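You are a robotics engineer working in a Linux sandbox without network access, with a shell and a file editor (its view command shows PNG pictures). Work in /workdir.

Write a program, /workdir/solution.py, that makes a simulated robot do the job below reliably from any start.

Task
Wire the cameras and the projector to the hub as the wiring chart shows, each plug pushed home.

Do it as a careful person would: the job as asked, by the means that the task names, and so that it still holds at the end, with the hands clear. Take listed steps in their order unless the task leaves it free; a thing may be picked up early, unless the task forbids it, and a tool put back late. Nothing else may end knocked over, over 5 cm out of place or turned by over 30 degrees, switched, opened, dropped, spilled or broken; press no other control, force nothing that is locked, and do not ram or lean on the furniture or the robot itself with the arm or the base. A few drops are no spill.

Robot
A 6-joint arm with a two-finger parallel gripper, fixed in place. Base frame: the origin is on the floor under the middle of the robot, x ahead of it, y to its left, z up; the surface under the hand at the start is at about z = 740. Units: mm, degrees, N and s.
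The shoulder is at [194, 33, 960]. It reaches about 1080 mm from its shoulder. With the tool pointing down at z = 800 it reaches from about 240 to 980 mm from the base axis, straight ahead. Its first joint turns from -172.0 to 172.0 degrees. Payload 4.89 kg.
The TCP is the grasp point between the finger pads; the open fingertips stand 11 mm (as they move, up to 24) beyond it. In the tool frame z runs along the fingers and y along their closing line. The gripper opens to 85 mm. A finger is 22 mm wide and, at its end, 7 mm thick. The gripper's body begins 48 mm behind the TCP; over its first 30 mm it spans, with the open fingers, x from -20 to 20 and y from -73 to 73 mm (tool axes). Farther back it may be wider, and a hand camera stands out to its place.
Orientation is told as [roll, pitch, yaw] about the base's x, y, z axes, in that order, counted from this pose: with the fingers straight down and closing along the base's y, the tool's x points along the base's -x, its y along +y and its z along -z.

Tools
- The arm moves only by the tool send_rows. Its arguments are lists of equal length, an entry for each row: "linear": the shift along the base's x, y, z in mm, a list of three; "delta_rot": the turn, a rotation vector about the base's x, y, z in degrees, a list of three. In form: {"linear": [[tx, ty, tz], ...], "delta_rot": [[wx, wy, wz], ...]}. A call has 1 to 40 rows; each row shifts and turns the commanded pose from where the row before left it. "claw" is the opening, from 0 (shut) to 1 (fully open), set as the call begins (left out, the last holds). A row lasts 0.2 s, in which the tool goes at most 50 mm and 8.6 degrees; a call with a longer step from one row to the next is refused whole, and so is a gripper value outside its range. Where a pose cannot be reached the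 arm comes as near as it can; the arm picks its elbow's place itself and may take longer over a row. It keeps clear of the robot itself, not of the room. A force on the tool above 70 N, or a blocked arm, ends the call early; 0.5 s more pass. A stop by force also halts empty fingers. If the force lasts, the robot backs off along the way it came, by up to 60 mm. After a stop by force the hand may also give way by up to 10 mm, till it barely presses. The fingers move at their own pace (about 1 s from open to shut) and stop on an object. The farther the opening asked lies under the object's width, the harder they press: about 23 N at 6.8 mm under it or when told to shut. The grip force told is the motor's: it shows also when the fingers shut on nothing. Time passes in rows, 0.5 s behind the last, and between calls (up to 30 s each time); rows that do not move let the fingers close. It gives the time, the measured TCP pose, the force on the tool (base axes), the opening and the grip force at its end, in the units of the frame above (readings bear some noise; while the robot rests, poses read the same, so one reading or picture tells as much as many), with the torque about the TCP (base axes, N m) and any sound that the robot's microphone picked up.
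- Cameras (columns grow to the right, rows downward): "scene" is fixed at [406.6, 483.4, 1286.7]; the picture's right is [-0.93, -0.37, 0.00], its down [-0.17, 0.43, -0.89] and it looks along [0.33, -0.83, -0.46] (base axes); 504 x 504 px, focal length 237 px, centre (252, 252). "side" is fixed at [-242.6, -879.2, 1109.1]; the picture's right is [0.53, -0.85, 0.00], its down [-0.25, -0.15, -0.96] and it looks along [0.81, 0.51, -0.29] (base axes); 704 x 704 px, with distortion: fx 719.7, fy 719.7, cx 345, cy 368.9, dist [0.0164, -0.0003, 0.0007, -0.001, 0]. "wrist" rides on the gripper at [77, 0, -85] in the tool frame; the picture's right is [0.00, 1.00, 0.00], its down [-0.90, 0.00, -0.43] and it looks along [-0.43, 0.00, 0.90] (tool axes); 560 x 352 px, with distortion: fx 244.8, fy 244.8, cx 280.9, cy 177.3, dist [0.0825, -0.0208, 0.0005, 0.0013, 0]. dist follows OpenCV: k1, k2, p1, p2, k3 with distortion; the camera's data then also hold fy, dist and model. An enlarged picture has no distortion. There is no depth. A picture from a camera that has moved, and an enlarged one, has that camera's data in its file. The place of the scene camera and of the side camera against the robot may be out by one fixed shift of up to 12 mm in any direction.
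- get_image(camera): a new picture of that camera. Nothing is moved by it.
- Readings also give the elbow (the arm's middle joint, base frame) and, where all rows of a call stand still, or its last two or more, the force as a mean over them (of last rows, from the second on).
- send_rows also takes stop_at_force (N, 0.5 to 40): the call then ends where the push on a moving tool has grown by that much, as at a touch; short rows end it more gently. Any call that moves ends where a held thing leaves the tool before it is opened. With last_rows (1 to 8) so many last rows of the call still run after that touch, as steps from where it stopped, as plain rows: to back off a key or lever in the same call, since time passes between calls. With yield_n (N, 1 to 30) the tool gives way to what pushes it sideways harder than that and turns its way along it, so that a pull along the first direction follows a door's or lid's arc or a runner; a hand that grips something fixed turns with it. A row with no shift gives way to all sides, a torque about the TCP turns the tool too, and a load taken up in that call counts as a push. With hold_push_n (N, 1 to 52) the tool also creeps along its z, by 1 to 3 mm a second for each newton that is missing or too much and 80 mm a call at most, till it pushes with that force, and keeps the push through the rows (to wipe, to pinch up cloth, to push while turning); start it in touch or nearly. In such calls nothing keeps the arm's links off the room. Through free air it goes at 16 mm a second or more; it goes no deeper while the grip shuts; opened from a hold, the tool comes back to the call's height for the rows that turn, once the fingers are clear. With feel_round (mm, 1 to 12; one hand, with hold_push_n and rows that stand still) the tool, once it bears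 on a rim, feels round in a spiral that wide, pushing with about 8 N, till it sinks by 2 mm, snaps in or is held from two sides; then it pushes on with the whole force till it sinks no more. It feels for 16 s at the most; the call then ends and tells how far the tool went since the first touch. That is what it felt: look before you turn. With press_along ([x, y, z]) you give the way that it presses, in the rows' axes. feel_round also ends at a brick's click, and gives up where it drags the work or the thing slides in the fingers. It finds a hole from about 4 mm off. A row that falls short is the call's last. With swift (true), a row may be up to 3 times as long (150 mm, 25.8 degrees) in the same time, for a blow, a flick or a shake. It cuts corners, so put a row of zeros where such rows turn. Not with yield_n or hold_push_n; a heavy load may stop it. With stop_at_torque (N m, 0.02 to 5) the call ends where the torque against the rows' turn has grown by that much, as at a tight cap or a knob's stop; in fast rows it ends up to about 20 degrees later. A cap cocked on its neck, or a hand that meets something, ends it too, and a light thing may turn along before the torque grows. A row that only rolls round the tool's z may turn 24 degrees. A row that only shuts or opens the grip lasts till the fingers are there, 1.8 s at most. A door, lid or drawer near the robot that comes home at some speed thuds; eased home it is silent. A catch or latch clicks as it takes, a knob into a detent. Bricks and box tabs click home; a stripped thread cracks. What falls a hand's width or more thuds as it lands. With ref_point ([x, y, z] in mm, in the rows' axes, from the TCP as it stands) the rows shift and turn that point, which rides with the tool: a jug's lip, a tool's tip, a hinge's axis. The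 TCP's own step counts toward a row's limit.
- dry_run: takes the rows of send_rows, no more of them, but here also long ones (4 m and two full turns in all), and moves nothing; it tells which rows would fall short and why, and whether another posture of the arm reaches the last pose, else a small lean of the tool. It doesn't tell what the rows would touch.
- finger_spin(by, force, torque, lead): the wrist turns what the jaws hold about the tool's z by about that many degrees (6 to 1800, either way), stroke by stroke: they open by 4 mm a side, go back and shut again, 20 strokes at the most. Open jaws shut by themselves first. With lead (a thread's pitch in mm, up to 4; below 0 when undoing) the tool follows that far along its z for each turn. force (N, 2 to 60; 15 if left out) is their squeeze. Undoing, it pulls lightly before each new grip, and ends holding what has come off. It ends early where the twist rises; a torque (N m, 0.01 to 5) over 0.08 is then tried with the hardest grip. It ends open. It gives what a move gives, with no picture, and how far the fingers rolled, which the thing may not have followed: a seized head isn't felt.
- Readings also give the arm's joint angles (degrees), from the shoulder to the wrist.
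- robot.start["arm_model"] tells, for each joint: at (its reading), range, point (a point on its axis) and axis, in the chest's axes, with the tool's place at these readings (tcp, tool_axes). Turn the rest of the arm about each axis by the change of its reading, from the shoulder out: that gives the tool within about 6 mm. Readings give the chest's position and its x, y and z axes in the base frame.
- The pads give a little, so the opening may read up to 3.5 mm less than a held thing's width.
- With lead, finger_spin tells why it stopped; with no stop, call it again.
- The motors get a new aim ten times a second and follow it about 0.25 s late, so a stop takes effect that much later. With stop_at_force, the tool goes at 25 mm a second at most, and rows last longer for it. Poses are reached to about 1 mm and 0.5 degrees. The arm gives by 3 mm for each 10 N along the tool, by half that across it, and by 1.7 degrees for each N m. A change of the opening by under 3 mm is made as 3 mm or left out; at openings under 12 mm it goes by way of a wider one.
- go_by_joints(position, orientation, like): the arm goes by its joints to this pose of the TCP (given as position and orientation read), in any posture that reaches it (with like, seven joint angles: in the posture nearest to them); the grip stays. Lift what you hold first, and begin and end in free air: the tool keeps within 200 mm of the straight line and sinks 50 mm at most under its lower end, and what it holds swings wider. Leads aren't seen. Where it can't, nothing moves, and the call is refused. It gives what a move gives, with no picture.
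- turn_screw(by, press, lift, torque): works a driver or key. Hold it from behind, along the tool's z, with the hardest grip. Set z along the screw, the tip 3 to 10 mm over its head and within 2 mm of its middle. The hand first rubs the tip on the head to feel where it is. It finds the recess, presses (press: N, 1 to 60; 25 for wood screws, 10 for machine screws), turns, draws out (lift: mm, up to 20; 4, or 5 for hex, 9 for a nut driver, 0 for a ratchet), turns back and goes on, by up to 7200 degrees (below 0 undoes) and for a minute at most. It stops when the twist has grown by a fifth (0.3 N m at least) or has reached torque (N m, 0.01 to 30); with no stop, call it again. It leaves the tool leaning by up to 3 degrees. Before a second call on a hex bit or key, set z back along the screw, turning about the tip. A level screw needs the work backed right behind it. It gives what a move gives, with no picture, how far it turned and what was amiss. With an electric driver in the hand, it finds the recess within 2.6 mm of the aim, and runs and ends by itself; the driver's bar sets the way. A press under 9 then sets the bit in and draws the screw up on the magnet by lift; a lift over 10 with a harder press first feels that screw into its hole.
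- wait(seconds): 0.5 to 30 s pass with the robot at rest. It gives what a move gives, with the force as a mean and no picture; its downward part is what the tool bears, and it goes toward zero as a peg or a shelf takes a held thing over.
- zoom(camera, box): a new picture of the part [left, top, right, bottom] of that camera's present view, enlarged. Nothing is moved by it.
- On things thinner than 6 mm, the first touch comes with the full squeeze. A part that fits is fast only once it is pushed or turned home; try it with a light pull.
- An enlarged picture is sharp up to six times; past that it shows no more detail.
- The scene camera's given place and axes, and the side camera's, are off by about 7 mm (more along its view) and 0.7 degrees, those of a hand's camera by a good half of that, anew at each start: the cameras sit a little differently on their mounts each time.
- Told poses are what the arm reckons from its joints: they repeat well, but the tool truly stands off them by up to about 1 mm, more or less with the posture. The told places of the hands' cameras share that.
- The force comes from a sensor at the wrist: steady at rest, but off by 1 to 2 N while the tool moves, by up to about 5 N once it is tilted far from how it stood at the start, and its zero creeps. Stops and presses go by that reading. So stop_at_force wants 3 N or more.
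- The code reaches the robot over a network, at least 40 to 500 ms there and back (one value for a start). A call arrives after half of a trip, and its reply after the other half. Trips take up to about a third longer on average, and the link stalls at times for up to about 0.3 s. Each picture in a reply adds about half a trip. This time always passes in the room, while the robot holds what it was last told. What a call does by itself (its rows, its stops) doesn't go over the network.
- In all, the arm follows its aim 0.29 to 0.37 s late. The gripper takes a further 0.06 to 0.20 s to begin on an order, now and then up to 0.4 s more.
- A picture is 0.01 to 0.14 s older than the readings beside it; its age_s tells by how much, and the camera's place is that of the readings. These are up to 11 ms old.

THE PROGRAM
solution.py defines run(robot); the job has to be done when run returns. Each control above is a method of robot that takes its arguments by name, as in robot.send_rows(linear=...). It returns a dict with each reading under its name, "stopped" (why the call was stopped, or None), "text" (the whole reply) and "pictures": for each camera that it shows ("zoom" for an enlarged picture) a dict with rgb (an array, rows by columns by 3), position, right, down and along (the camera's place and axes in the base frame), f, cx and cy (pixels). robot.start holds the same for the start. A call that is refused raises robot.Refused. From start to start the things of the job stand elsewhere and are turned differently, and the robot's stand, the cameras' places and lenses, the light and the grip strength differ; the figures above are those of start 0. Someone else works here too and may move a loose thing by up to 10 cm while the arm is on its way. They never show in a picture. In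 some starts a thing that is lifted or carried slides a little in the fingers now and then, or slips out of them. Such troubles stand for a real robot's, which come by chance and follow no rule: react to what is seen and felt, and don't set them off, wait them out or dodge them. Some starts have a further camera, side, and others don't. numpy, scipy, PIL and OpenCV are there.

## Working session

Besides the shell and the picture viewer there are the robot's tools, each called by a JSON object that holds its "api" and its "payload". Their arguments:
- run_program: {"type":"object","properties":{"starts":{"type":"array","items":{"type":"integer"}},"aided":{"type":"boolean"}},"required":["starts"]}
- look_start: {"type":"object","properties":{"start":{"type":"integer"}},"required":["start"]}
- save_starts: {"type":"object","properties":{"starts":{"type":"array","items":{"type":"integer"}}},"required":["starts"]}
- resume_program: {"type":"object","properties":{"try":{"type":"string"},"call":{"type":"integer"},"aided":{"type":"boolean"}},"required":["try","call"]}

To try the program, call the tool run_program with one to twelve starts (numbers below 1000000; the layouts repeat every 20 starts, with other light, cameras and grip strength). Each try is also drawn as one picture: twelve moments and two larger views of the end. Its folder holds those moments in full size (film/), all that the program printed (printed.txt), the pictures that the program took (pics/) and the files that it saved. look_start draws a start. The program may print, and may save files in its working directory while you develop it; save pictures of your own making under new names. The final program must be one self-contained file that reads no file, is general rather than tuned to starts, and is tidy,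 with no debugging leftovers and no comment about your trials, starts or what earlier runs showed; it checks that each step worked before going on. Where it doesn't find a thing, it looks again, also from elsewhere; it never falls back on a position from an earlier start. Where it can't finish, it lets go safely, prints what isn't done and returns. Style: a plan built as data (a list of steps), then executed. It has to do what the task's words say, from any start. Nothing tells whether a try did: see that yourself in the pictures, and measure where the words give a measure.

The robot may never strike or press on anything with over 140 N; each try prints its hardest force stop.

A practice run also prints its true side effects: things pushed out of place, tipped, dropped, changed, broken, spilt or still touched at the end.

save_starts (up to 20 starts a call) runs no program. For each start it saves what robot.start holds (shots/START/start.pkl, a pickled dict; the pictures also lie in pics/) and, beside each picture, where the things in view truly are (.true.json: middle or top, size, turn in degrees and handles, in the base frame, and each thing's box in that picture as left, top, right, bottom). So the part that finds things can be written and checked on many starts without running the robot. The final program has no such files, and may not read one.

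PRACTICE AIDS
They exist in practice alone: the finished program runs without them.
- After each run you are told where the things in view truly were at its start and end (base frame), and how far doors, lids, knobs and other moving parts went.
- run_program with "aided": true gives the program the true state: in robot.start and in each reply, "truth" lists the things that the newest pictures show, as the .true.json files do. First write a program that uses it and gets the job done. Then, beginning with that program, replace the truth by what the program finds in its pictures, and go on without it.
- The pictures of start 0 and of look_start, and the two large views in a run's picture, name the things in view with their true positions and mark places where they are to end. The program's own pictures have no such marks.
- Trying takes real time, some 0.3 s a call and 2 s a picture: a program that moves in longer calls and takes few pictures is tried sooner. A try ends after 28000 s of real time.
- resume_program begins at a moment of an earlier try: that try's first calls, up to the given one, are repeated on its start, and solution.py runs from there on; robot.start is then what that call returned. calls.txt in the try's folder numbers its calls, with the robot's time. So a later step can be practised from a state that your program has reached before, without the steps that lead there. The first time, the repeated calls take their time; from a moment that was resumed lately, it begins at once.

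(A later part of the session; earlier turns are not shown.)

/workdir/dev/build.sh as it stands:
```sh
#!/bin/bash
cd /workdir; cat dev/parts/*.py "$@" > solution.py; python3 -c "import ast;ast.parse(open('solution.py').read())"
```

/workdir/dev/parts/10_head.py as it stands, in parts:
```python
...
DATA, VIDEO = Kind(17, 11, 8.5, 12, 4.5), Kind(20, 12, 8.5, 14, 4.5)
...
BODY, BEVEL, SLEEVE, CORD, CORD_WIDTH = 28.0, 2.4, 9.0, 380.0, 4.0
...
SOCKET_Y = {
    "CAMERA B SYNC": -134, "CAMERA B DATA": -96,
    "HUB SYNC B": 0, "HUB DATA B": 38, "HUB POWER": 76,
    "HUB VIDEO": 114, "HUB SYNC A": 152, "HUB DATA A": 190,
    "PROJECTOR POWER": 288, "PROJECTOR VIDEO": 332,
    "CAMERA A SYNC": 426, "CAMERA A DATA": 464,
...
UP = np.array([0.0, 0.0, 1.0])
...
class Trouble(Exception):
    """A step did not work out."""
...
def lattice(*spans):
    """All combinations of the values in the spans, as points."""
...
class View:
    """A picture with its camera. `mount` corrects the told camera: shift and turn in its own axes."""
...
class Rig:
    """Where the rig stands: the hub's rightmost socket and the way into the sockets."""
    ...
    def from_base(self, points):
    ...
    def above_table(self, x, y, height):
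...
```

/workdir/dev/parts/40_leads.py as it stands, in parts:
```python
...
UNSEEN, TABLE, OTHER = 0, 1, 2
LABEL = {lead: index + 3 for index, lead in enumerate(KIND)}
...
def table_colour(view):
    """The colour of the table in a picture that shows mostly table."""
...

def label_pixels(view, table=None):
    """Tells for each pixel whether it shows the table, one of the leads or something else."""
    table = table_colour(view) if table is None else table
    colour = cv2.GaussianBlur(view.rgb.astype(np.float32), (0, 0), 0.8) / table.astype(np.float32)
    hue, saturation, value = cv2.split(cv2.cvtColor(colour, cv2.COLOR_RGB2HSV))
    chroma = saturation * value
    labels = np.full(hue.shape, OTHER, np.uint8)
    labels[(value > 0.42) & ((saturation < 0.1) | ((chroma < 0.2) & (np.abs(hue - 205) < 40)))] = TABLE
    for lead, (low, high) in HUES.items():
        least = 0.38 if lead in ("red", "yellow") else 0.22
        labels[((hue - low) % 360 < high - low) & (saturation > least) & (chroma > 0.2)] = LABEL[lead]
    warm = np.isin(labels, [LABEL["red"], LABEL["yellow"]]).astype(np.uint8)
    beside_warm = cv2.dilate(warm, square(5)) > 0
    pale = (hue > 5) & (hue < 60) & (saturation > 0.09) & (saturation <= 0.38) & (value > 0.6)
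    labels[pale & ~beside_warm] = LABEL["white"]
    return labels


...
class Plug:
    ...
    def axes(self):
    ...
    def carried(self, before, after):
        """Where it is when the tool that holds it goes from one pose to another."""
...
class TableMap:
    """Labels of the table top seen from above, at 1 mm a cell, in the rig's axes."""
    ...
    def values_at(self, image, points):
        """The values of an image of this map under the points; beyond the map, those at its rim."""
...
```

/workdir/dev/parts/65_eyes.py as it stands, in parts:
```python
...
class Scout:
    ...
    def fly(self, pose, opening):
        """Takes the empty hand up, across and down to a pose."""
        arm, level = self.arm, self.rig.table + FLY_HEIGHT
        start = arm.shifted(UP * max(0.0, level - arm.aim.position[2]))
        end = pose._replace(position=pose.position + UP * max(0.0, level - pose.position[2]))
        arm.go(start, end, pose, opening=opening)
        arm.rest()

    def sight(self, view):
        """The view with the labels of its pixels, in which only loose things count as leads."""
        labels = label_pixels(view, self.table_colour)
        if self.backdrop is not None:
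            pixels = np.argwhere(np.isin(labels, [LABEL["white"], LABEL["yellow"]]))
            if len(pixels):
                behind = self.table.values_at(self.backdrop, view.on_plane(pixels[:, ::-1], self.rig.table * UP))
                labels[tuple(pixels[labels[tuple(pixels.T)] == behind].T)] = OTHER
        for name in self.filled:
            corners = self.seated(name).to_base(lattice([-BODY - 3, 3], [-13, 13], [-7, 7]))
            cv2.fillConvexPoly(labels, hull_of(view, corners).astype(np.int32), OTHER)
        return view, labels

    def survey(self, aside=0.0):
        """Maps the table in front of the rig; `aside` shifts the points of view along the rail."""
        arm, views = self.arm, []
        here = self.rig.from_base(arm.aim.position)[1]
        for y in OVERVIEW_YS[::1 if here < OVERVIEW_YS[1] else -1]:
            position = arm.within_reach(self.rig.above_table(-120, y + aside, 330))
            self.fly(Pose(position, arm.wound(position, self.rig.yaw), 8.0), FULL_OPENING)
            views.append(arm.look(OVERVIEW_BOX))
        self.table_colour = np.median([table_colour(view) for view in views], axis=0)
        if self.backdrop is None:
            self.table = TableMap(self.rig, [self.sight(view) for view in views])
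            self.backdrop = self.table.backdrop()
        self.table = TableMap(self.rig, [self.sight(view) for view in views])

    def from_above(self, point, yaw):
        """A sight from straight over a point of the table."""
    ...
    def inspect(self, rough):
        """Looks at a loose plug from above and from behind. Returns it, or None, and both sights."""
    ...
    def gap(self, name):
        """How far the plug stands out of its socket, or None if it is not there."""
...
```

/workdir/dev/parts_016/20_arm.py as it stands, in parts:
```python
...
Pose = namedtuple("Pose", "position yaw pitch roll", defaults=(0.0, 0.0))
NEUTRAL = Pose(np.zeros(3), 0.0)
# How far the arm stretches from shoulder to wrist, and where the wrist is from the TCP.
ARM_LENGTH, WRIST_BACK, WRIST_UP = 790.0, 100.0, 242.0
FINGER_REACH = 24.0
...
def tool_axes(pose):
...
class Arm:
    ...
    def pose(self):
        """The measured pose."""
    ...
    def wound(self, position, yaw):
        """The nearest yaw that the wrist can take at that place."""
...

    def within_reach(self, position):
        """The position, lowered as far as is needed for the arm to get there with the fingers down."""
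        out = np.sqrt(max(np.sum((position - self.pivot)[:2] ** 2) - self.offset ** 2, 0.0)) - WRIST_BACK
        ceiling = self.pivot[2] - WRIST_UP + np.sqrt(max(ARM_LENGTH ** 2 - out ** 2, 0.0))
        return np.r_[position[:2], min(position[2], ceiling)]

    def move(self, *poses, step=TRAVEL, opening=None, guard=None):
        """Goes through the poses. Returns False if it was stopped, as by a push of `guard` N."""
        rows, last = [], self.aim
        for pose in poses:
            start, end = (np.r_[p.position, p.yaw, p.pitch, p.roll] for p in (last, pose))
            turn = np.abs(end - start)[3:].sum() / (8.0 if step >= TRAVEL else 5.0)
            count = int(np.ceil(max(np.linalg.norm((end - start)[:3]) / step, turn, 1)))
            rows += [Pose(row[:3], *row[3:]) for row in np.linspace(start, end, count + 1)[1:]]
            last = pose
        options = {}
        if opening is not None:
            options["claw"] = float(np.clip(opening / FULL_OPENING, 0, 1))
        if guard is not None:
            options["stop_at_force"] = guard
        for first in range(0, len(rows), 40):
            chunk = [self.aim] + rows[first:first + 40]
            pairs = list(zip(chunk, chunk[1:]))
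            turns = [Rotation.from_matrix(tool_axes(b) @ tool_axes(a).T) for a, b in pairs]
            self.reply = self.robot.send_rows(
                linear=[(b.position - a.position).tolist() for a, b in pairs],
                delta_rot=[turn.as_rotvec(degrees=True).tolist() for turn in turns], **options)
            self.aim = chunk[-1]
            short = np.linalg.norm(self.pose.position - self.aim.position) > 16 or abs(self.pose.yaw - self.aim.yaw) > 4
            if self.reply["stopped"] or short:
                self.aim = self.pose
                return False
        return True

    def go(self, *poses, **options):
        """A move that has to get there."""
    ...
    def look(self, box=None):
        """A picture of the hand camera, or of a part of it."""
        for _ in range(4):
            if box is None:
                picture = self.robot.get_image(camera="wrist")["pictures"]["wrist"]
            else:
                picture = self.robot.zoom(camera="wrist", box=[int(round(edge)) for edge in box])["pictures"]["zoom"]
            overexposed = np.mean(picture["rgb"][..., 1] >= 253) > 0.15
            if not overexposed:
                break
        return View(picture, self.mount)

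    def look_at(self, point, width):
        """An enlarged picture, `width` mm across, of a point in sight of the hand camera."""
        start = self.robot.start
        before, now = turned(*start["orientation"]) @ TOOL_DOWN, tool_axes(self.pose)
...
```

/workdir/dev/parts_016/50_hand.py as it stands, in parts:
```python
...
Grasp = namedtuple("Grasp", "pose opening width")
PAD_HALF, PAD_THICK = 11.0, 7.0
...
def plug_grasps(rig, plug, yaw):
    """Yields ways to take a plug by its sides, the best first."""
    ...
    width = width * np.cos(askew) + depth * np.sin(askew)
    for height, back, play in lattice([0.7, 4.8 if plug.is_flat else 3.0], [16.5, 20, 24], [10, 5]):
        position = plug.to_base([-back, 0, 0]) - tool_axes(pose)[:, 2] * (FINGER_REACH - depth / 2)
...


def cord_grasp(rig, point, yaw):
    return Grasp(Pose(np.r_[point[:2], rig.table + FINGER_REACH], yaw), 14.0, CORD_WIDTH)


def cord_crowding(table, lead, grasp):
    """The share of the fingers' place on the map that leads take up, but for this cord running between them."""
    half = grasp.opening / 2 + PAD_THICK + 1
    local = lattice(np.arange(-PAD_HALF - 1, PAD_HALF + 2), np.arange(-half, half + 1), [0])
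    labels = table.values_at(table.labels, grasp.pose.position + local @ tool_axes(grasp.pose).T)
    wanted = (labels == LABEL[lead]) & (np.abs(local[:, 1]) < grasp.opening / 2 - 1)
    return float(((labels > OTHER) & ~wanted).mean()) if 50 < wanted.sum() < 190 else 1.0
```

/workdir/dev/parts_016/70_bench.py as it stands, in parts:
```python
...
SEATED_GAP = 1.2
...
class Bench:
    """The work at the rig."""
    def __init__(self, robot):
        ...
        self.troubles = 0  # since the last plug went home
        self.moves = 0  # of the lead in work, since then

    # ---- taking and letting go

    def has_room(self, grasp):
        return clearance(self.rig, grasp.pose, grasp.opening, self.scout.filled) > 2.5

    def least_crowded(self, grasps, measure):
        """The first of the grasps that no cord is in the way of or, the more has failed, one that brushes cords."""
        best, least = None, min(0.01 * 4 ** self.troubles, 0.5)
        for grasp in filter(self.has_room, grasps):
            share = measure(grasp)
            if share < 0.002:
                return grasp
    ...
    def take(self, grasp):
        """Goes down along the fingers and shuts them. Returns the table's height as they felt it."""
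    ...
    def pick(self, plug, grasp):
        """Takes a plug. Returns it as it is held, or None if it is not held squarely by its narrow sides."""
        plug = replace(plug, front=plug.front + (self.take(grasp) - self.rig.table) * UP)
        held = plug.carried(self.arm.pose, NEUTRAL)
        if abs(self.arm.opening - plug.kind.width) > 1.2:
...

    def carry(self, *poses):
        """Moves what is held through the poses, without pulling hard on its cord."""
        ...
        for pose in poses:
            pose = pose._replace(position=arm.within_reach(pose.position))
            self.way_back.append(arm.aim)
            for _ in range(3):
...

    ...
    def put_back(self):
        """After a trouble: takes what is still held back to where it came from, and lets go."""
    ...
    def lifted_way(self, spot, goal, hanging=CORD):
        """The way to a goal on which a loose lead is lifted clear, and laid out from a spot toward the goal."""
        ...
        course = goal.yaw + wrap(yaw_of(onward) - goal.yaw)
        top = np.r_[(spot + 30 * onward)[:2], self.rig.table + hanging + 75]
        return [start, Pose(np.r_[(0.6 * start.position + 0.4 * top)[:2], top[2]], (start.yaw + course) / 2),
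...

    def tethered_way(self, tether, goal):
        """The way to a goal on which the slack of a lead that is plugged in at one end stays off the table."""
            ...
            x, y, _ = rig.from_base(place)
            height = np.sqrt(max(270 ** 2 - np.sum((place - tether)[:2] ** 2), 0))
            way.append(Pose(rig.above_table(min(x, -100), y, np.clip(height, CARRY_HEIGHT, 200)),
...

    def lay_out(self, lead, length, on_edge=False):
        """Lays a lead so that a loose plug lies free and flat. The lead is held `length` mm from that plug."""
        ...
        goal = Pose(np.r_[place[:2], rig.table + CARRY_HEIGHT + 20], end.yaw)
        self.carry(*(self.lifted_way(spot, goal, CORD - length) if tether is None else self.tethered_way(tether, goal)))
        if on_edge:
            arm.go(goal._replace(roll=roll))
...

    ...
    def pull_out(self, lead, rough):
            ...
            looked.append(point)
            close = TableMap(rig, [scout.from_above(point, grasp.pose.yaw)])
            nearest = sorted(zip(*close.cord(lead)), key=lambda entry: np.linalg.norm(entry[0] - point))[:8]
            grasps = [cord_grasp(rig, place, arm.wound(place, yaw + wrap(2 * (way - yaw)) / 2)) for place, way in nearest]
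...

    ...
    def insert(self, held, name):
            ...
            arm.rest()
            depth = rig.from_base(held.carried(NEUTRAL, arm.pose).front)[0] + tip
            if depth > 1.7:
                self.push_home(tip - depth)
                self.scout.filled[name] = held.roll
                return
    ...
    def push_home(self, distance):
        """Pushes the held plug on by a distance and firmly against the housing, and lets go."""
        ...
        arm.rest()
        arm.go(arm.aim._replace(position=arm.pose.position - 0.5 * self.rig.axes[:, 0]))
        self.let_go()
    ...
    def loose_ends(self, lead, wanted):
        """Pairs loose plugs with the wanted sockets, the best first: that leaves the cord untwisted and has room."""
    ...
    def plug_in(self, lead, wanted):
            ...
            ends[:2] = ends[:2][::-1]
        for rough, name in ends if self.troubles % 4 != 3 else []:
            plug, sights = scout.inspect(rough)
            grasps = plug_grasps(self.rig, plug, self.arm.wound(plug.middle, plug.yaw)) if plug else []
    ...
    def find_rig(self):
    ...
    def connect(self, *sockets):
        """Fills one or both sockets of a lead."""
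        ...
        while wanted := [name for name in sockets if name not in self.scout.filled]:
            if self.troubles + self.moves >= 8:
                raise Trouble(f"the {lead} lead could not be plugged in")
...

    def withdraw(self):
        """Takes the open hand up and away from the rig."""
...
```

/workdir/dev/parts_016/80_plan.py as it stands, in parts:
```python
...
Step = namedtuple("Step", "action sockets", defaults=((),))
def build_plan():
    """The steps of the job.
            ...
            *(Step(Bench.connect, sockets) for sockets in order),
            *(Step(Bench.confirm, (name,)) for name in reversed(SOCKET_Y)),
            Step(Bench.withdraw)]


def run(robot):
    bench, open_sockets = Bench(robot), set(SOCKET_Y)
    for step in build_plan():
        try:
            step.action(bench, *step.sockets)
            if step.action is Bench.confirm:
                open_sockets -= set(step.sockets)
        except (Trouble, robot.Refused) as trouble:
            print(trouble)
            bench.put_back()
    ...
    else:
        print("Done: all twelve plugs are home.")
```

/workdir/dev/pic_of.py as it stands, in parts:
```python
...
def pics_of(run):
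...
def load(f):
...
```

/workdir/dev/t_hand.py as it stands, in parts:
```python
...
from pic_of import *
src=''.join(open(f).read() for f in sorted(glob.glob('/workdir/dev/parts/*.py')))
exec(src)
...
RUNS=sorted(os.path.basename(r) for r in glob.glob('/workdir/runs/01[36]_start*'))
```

```bash
cd /workdir; python3 - <<'E'
def edit(name,*pairs):
    p='dev/parts/'+name; s=open(p).read()
    for a,b in pairs:
        if isinstance(a,tuple): a=s[s.index(a[0]):s.index(a[1])]
        assert s.count(a)==1,(name,a,s.count(a))
        s=s.replace(a,b)
    open(p,'w').write(s)
edit('20_arm.py',
('ARM_LENGTH, WRIST_BACK, WRIST_UP = 790.0,','ARM_LENGTH, WRIST_BACK, WRIST_UP = 811.0,'),
(('    def within_reach(','    def move('),'''    def within_reach(self, pose):
        """The pose, drawn in as far as is needed for the arm to get there."""
        wrist = pose.position - WRIST_UP * tool_axes(pose)[:, 2] - self.pivot
        reach = np.hypot(np.sqrt(max(ARM_LENGTH ** 2 - wrist[2] ** 2, 0.0)) + WRIST_BACK, self.offset)
        excess = max(0.0, 1 - reach / np.linalg.norm(wrist[:2]))
        return pose._replace(position=pose.position - excess * wrist * [1, 1, 0])

'''),
(('            self.aim = chunk[-1]\n','        return True\n\n    def go'),'''            goal, pose = chunk[-1], self.pose
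            short = np.linalg.norm(pose.position - goal.position) > 16 or abs(pose.yaw - goal.yaw) > 4
            failed = short or self.reply["stopped"]
            # The robot counts the next rows from where it got to.
            self.aim = pose if failed or "out of reach" in self.reply["text"] else goal
            if failed:
                return False
'''),
(('        """A picture of the hand camera, or of a part of it."""','    def look_at('),'''        """A picture of the hand camera, or of a part of it. An overexposed one is taken again."""
        def glare(picture):
            return np.mean(picture["rgb"][..., 1] >= 253)

        pictures = []
        while len(pictures) < 5 and all(glare(picture) > 0.15 for picture in pictures):
            if box is None:
                pictures.append(self.robot.get_image(camera="wrist")["pictures"]["wrist"])
            else:
                pictures.append(self.robot.zoom(camera="wrist", box=[round(edge) for edge in box])["pictures"]["zoom"])
        return View(min(pictures, key=glare), self.mount)

'''))
edit('50_hand.py',
('[16.5, 20, 24]','[17.5, 20.5, 24]'),
(('def cord_grasp(','    return float(((labels > OTHER) & ~wanted)'),'''def cord_grasp(rig, point, yaw):
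    return Grasp(Pose(np.r_[point[:2], rig.table + FINGER_REACH], yaw), 14.0, CORD_WIDTH)


def under_fingers(table, lead, grasp):
    """How wide the map shows this lead's cord between the fingers, and the share of their place that other leads take."""
    half = grasp.opening / 2 + PAD_THICK + 1
    local = lattice(np.arange(-PAD_HALF - 1, PAD_HALF + 2), np.arange(-half, half + 1), [0])
    labels = table.values_at(table.labels, grasp.pose.position + local @ tool_axes(grasp.pose).T)
    wanted = (labels == LABEL[lead]) & (np.abs(local[:, 1]) < grasp.opening / 2 - 1)
    return wanted.sum() / (2 * PAD_HALF + 3), float(((labels > OTHER) & ~wanted).mean())


def cord_crowding(table, lead, grasp):
    width, share = under_fingers(table, lead, grasp)
    return share if 2.0 < width < 7.6 else 1.0


def raised_to_cord(table, lead, grasp, camera):
    """The grasp at the cord's height, which shows in how wide the cord looks from a camera straight above it."""
    height = (camera[2] - table.rig.table) * (1 - CORD_WIDTH / under_fingers(table, lead, grasp)[0])
    lift = height - 25.0 if height > 35.0 else 0.0
    return grasp._replace(pose=grasp.pose._replace(position=grasp.pose.position + lift * UP))
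'''),
('    return float(((labels > OTHER) & ~wanted).mean()) if 50 < wanted.sum() < 190 else 1.0\n',''))
edit('65_eyes.py',
('        arm.go(start, end, pose, opening=opening)\n','        arm.go(*map(arm.within_reach, (start, end, pose)), opening=opening)\n'),
('        labels = label_pixels(view, self.table_colour)\n        if self.backdrop','        labels = label_pixels(view, table_colour(view))\n        if self.backdrop'),
('position = arm.within_reach(self.rig.above_table(-120, y + aside, 330))','position = self.rig.above_table(-120, y + aside, 330)'))
edit('40_leads.py',
('def label_pixels(view, table=None):','def label_pixels(view, table):'),
('''    """Tells for each pixel whether it shows the table, one of the leads or something else."""
    table = table_colour(view) if table is None else table
''','''    """Tells for each pixel whether it shows the table, whose colour is given, one of the leads or something else."""
'''))
edit('70_bench.py',
('        self.moves = 0  # of the lead in work, since then\n','''        self.moves = 0  # of the lead in work, since then
        self.unconfirmed = list(SOCKET_Y)

    def attempt(self, action, *arguments):
        """Runs an action. If it does not work out, says why, lets go safely and returns False."""
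        try:
            action(*arguments)
        except (Trouble, self.arm.robot.Refused) as trouble:
            print(f"Trouble: {trouble}")
            self.put_back()
            return False
        return True
'''),
('''            pose = pose._replace(position=arm.within_reach(pose.position))
''','''            pose = arm.within_reach(pose)
'''),
(('        top = np.r_[(spot + 30 * onward)','    def tethered_way('),'''        over = np.r_[(spot + 30 * onward)[:2], self.rig.table + hanging + 25]
        top = over + 90 * UP
        return [start, Pose(np.r_[(0.6 * start.position + 0.4 * top)[:2], top[2]], (start.yaw + course) / 2),
                Pose(top, course), Pose(over, course), Pose(0.4 * over + 0.6 * goal.position + 65 * UP, course), goal]

'''),
('def tethered_way(self, tether, goal):','def tethered_way(self, tether, goal, slack=CORD):'),
('np.sqrt(max(270 ** 2 - ','np.sqrt(max((0.71 * slack) ** 2 - '),
('''        self.carry(*(self.lifted_way(spot, goal, CORD - length) if tether is None else self.tethered_way(tether, goal)))
''','''        rest = CORD - length
        self.carry(*(self.lifted_way(spot, goal, rest) if tether is None else self.tethered_way(tether, goal, rest)))
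'''),
('''            close = TableMap(rig, [scout.from_above(point, grasp.pose.yaw)])
''','''            view, labels = scout.from_above(point, grasp.pose.yaw)
            close = TableMap(rig, [(view, labels)])
'''),
('''                self.take(grasp)
                return self.lay_out(lead, length)''','''                self.take(raised_to_cord(close, lead, grasp, view.origin))
                return self.lay_out(lead, length)'''),
('''            depth = rig.from_base(held.carried(NEUTRAL, arm.pose).front)[0] + tip
            if depth > 1.7:
                self.push_home(tip - depth)
''','''            x, y, z = rig.from_base(held.carried(NEUTRAL, arm.pose).front)
            if x + tip > 1.7 and np.hypot(y - SOCKET_Y[name], z) < 2.5:
                self.push_home(-x)
'''),
('arm.pose.position - 0.5 * self.rig.axes[:, 0]','arm.pose.position + 0.8 * self.rig.axes[:, 0]'),
('''        for rough, name in ends if self.troubles % 4 != 3 else []:
''','''        time_to_move = self.troubles == 3 * (self.moves + 1)
        for rough, name in [] if time_to_move else ends:
'''),
(('            if self.troubles + self.moves >= 8:','    def withdraw('),'''            if self.troubles + self.moves >= 10:
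                raise Trouble(f"the {lead} lead could not be plugged in")
            if not self.attempt(self.plug_in, lead, wanted):
                self.troubles += 1

    def check(self, sockets):
        """Looks at the sockets, and notes those whose plug is not home."""
        gaps = {name: self.scout.gap(name) for name in sockets}
        self.unconfirmed = [name for name, gap in gaps.items() if gap is None or gap >= SEATED_GAP]

    def confirm(self, *sockets):
        """Looks at the sockets once more. After mending any, it looks at all of them again."""
        self.check(sockets)
        for _ in range(3):
            if not self.unconfirmed:
                return
            for name in self.unconfirmed:
                self.attempt(self.secure, name)
                self.attempt(self.connect, name)
            self.check(sockets)

'''))
edit('80_plan.py',
('            *(Step(Bench.confirm, (name,)) for name in reversed(SOCKET_Y)),\n','            Step(Bench.confirm, tuple(reversed(SOCKET_Y))),\n'),
(('def run(robot):','    else:\n        print("Done'),'''def run(robot):
    bench = Bench(robot)
    for step in build_plan():
        bench.attempt(step.action, bench, *step.sockets)
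        if bench.rig is None:
            break
    if bench.unconfirmed:
        print("Not done: no plug was seen to be home in " + ", ".join(bench.unconfirmed))
'''))
E
sed -i 's/^_wrap(Bench,.put_back.*/&\n_rc=raised_to_cord\ndef raised_to_cord(t,l,g,c):\n    r=_rc(t,l,g,c); D("cord width",round(under_fingers(t,l,g)[0],2),"lift",round(r.pose.position[2]-g.pose.position[2])); return r/' dev/x_debug.py
cat > /tmp/b.py <<'E'
exec(open('/workdir/dev/t_hand.py').read())
for run in RUNS:
    c,f=pics_of(run); m=dict(zip(c,f)); d=pickle.load(open(f'/workdir/runs/{run}/rig.pkl','rb')); rig=Rig(d['origin'],d['yaw'])
    L=open(f'/workdir/runs/{run}/log.txt').read().split('\n'); lead=None; casts=[]
    for i,l in enumerate(L):
        g=re.search(r'loose_ends (\w+)\(',l)
        if g: lead=g[1]
        g=re.match(r'\[(\d+) \d+s\] least_crowded (\[.*\]) y(\S+) p0 r0 open 14',l)
        if g and int(g[1]) in m:
            v=View(load(m[int(g[1])]),d['mount'])
            nxt=[x for x in L[i+1:i+4] if x.startswith('[')][0]
            if 'take' not in nxt: continue
            T=TableMap(rig,[(v,label_pixels(v,table_colour(v)))]); p=eval(g[2]); pos=rig.above_table(*p); yaw=float(g[3])+rig.yaw
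            gr=cord_grasp(rig,pos,yaw); w=under_fingers(T,lead,gr)[0]
            print(run,g[1],lead,'width %.2f'%w,'h %.0f'%((v.origin[2]-rig.table)*(1-4/w)),'lift %.0f'%(raised_to_cord(T,lead,gr,v.origin).pose.position[2]-gr.pose.position[2]),nxt[-12:])
E
python3 /tmp/b.py
```

```text
013_start22 607 blue width 4.28 h 15 lift 0  -0.66 w 3.6
013_start24 635 yellow width 4.08 h 5 lift 0  -0.43 w 2.8
013_start29 567 blue width 4.32 h 16 lift 0  -0.71 w 2.9
013_start3 68 red width 3.92 h -4 lift 0  -0.98 w 2.8
013_start3 602 blue width 4.32 h 16 lift 0  -0.78 w 3.2
016_start47 510 green width 5.60 h 62 lift 37 tead of 4 mm
016_start47 545 green width 5.28 h 53 lift 28 tead of 4 mm
016_start47 585 green width 4.24 h 12 lift 0  -0.68 w 2.3
016_start47 622 green width 4.08 h 4 lift 0  -0.68 w 3.3
016_start47 655 green width 4.32 h 16 lift 0 t 0.00 w 2.3
016_start47 686 green width 4.00 h 0 lift 0 t 0.00 w 2.6
016_start47 721 green width 4.40 h 20 lift 0  -0.68 w 2.0
016_start47 817 blue width 4.36 h 18 lift 0  -0.68 w 2.6
016_start47 1028 green width 4.04 h 2 lift 0  -0.68 w 2.3
016_start47 1069 green width 4.36 h 18 lift 0  -0.68 w 2.0
016_start47 1114 green width 4.64 h 30 lift 0  -0.68 w 2.3
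016_start47 1161 green width 4.28 h 14 lift 0  -0.68 w 2.0
016_start51 645 blue width 4.24 h 13 lift 0  -1.33 w 3.2
016_start55 598 green width 4.12 h 7 lift 0  -0.72 w 3.3
016_start57 535 green width 4.08 h 4 lift 0  -0.65 w 3.1
```

```bash
cd /workdir; cat > dev/x_t3.py <<'E'

def run(robot):
    b=Bench(robot); b.find_rig()
    b.connect("HUB VIDEO")
    for i in range(2):
        b.scout.survey(); b.moves=0
        rough,name=b.loose_ends("white",["PROJECTOR VIDEO"])[0]
        plug,sights=b.scout.inspect(rough)
        grasp=next(plug_grasps(b.rig,plug,b.arm.wound(plug.middle,plug.yaw)))
        b.pick(plug,grasp); print(i,'roll',plug.roll,'opening',b.arm.opening)
        b.lay_out("white",0.0,True)
    b.scout.survey(); b.moves=0
    print(b.attempt(b.plug_in,"white",["PROJECTOR VIDEO"]), b.scout.filled)
E
dev/build.sh dev/x_debug.py dev/x_t3.py
```

```text
(no output)
```

{"api": "run_program", "payload": {"starts": [0]}}

```text
start 0: the program ran to its end; ended at 376 s after 216 calls; force stops 0; side effects: none; picture: runs/018_start0/film.png
truly, at the start (base frame, mm): blue lead middle [397.0, -511.0, 743.0]; blue plug middle [408.0, -395.0, 745.0], turned -16.0 degrees; blue plug middle [452.0, -408.0, 745.0], turned -16.0 degrees; yellow lead middle [264.0, -729.0, 743.0]; yellow plug middle [342.0, -640.0, 745.0], turned -53.0 degrees; yellow plug middle [377.0, -681.0, 745.0], turned -59.0 degrees; white lead middle [616.0, -237.0, 743.0]; white plug middle [667.0, -132.0, 746.0], turned -37.0 degrees; white plug middle [704.0, -160.0, 746.0], turned -37.0 degrees; red lead middle [459.0, -445.0, 747.0]; red plug middle [545.0, -366.0, 746.0], turned -59.0 degrees; red plug middle [568.0, -405.0, 746.0], turned -59.0 degrees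; green lead middle [681.0, -313.0, 743.0]; green plug middle [744.0, -215.0, 745.0], turned -44.0 degrees; green plug middle [777.0, -246.0, 745.0], turned -44.0 degrees; purple lead middle [291.0, -647.0, 743.0]
truly, at the end (base frame, mm): blue lead middle [397.0, -511.0, 743.0]; blue plug middle [408.0, -395.0, 745.0], turned -16.0 degrees; blue plug middle [452.0, -408.0, 745.0], turned -16.0 degrees; yellow lead middle [264.0, -729.0, 743.0]; yellow plug middle [342.0, -640.0, 745.0], turned -53.0 degrees; yellow plug middle [377.0, -681.0, 745.0], turned -59.0 degrees; white lead middle [546.0, -422.0, 766.0]; white plug middle [694.0, -415.0, 785.0], turned -135.0 degrees; white plug middle [540.0, -569.0, 785.0], turned -135.0 degrees; red lead middle [459.0, -445.0, 747.0]; red plug middle [545.0, -366.0, 746.0], turned -59.0 degrees; red plug middle [568.0, -405.0, 746.0], turned -59.0 degrees; green lead middle [681.0, -313.0, 743.0]; green plug middle [744.0, -215.0, 745.0], turned -44.0 degrees; green plug middle [777.0, -246.0, 745.0], turned -44.0 degrees; purple lead middle [291.0, -647.0, 743.0]
0 roll 0.0 opening 20.0
1 roll 0.0 opening 20.0
True {'HUB VIDEO': np.float64(-0.09523450941745885), 'PROJECTOR VIDEO': np.float64(-0.036017972336269265)}
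```

```bash
cd /workdir; ls runs/016_start47 | grep -v -E '^(fit|map)_'; ls runs/016_start47/film; ls runs/016_start47/pics | grep -v -E 'zoom|wrist'; grep -v '^     ' runs/018_start0/log.txt | cut -c1-150; cat shots/0/pics/000_scene.true.json | head -c 900
```

```text
calls.txt
film
film.png
log.txt
pics
printed.txt
rig.pkl
solution.py
00_0s.png
01_49s.png
02_133s.png
03_209s.png
04_334s.png
05_532s.png
06_816s.png
07_1021s.png
08_1261s.png
09_1559s.png
10_2136s.png
11_2389s.png
000_scene.json
000_scene.png
000_side.json
000_side.png
[44 57s] find_rig [468.3, -659.3, 785.4] -45.01 [-0.25, -1.09, 6.41, -0.08, 0.4, 0.08]
[53 67s] survey 
[53 67s] loose_ends white([-187.0, 521.0, 6.0] y96 p0.0 r0.0)>HUB VIDEO white([-233.0, 515.0, 6.0] y96 p0.0 r0.0)>HUB VIDEO
[59 79s] inspect white([-187.1, 520.2, 6.0] y98 p0.0 r0.0)
[59 79s] least_crowded [-186.6, 516.7, 24.7] y98 p0 r0 open 30 crowd 0.000
[67 96s] take [-186.6, 516.7, 24.7] y98 p0 r0 open 30 felt -0.88 w 20.0
[67 96s] pick white([17.4, -0.0, -19.3] y0.0 p0.0 r0.0)
[67 96s] lifted_way [-200.0, 374.0, 5.0] room 75
[75 148s] bring F [0.5, -0.1, 0.4]
[77 149s] in_hand white([17.21, 0.11, -18.55] y-0.0 p-2.5 r-0.1)
[77 149s] socket HUB VIDEO [0.04, 0.08]
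[84 158s] TEXT heard: snap
[89 168s] insert HUB VIDEO
[92 171s] gap HUB VIDEO -0.58
[101 182s] survey 
[101 182s] loose_ends white([-200.0, 373.0, 6.0] y90 p0.0 r0.0)>PROJECTOR VIDEO
[107 190s] inspect white([-200.3, 372.0, 6.0] y93 p0.0 r0.0)
[115 205s] take [-200.2, 368.5, 24.7] y93 p0 r0 open 30 felt -0.78 w 20.0
[115 205s] pick white([17.39, -0.0, -19.13] y0.0 p0.1 r0.0)
[125 226s] lay_out RELOCATED ('white', 0.0, True) at [-223.0, 365.0, 58.0]
[134 241s] survey 
[134 241s] loose_ends white([-147.0, 397.0, 6.0] y84 p0.0 r0.0)>PROJECTOR VIDEO
[140 250s] inspect white([-147.4, 397.1, 6.0] y85 p0.0 r0.0)
[148 266s] take [-147.7, 393.6, 24.7] y85 p0 r0 open 30 felt -0.58 w 20.0
[148 266s] pick white([17.62, -0.0, -18.3] y0.0 p0.0 r0.0)
[158 287s] lay_out RELOCATED ('white', 0.0, True) at [-223.0, 365.0, 58.0]
[167 302s] survey 
[176 312s] survey 
[176 312s] loose_ends white([-149.0, 398.0, 6.0] y84 p0.0 r0.0)>PROJECTOR VIDEO
[182 321s] inspect white([-149.9, 397.9, 6.0] y86 p0.0 r0.0)
[182 321s] least_crowded [-150.2, 394.5, 24.7] y86 p0 r0 open 30 crowd 0.000
[190 337s] take [-150.2, 394.5, 24.7] y86 p0 r0 open 30 felt -0.88 w 20.0
[190 337s] pick white([17.88, -0.0, -18.7] y0.0 p0.0 r0.0)
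[197 352s] bring F [0.0, 0.0, -0.3]
[199 353s] in_hand white([17.83, 0.18, -17.89] y0.3 p-2.2 r-0.0)
[199 353s] socket PROJECTOR VIDEO [0.03, 0.21]
[208 364s] TEXT heard: snap
[213 374s] insert PROJECTOR VIDEO
[216 376s] gap PROJECTOR VIDEO -0.42
{"time_s": 0.0, "things": [{"name": "blue lead", "centre": [397.0, -511.0, 743.0], "corners": [[402.0, -415.0, 745.0], [361.0, -584.0, 742.0], [393.0, -591.0, 742.0], [446.0, -428.0, 745.0]], "top_z": 746.0, "box": [320, 256, 342, 273]}, {"name": "blue plug", "centre": [408.0, -395.0, 745.0], "size": [17.0, 11.0, 46.0], "yaw": -16.0, "tilt": 90, "foot_top_z": [740.0, 751.0]}, {"name": "blue plug", "centre": [452.0, -408.0, 745.0], "size": [17.0, 11.0, 46.0], "yaw": -16.0, "tilt": 90, "foot_top_z": [740.0, 751.0]}, {"name": "yellow lead", "centre": [264.0, -729.0, 743.0], "corners": [[191.0, -763.0, 741.0], [215.0, -791.0, 741.0], [357.0, -693.0, 745.0], [323.0, -654.0, 745.0]], "top_z": 746.0, "box": [345, 245, 377, 253]}, {"name": "yellow plug", "centre": [342.0, -640.0, 745.0], "size": [11.0, 11.0, 51.0], "yaw": -53.0, "tilt": 90, "foot_top_z": [740.0, 751.0]}, {"name": "yellow plug", 
```

```bash
cd /workdir && ls && ls dev dev/parts && wc -l dev/parts/*.py && cat dev/build.sh
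```

```text
dev
pics
runs
shots
solution.py
start0
dev:
base.py
build.sh
geo.py
ld.py
m1.py
m2.py
m3.py
maps.py
mont.py
parts
parts_012
parts_016
pic_of.py
sum.sh
t_hand.py
t_rig.py
v1.py
v2.py
v3.py
v4.py
v5.py
v6.py
v7.py
x_collect.py
x_debug.py
x_hang.py
x_resume.py
x_run1.py
x_t1.py
x_t2.py
x_t3.py

dev/parts:
10_head.py
20_arm.py
30_rig.py
40_leads.py
50_hand.py
60_survey.py
65_eyes.py
70_bench.py
80_plan.py
  165 dev/parts/10_head.py
  144 dev/parts/20_arm.py
  136 dev/parts/30_rig.py
  343 dev/parts/40_leads.py
   85 dev/parts/50_hand.py
   87 dev/parts/60_survey.py
  128 dev/parts/65_eyes.py
  356 dev/parts/70_bench.py
   32 dev/parts/80_plan.py
 1476 total
#!/bin/bash
cd /workdir; cat dev/parts/*.py "$@" > solution.py; python3 -c "import ast;ast.parse(open('solution.py').read())"
```

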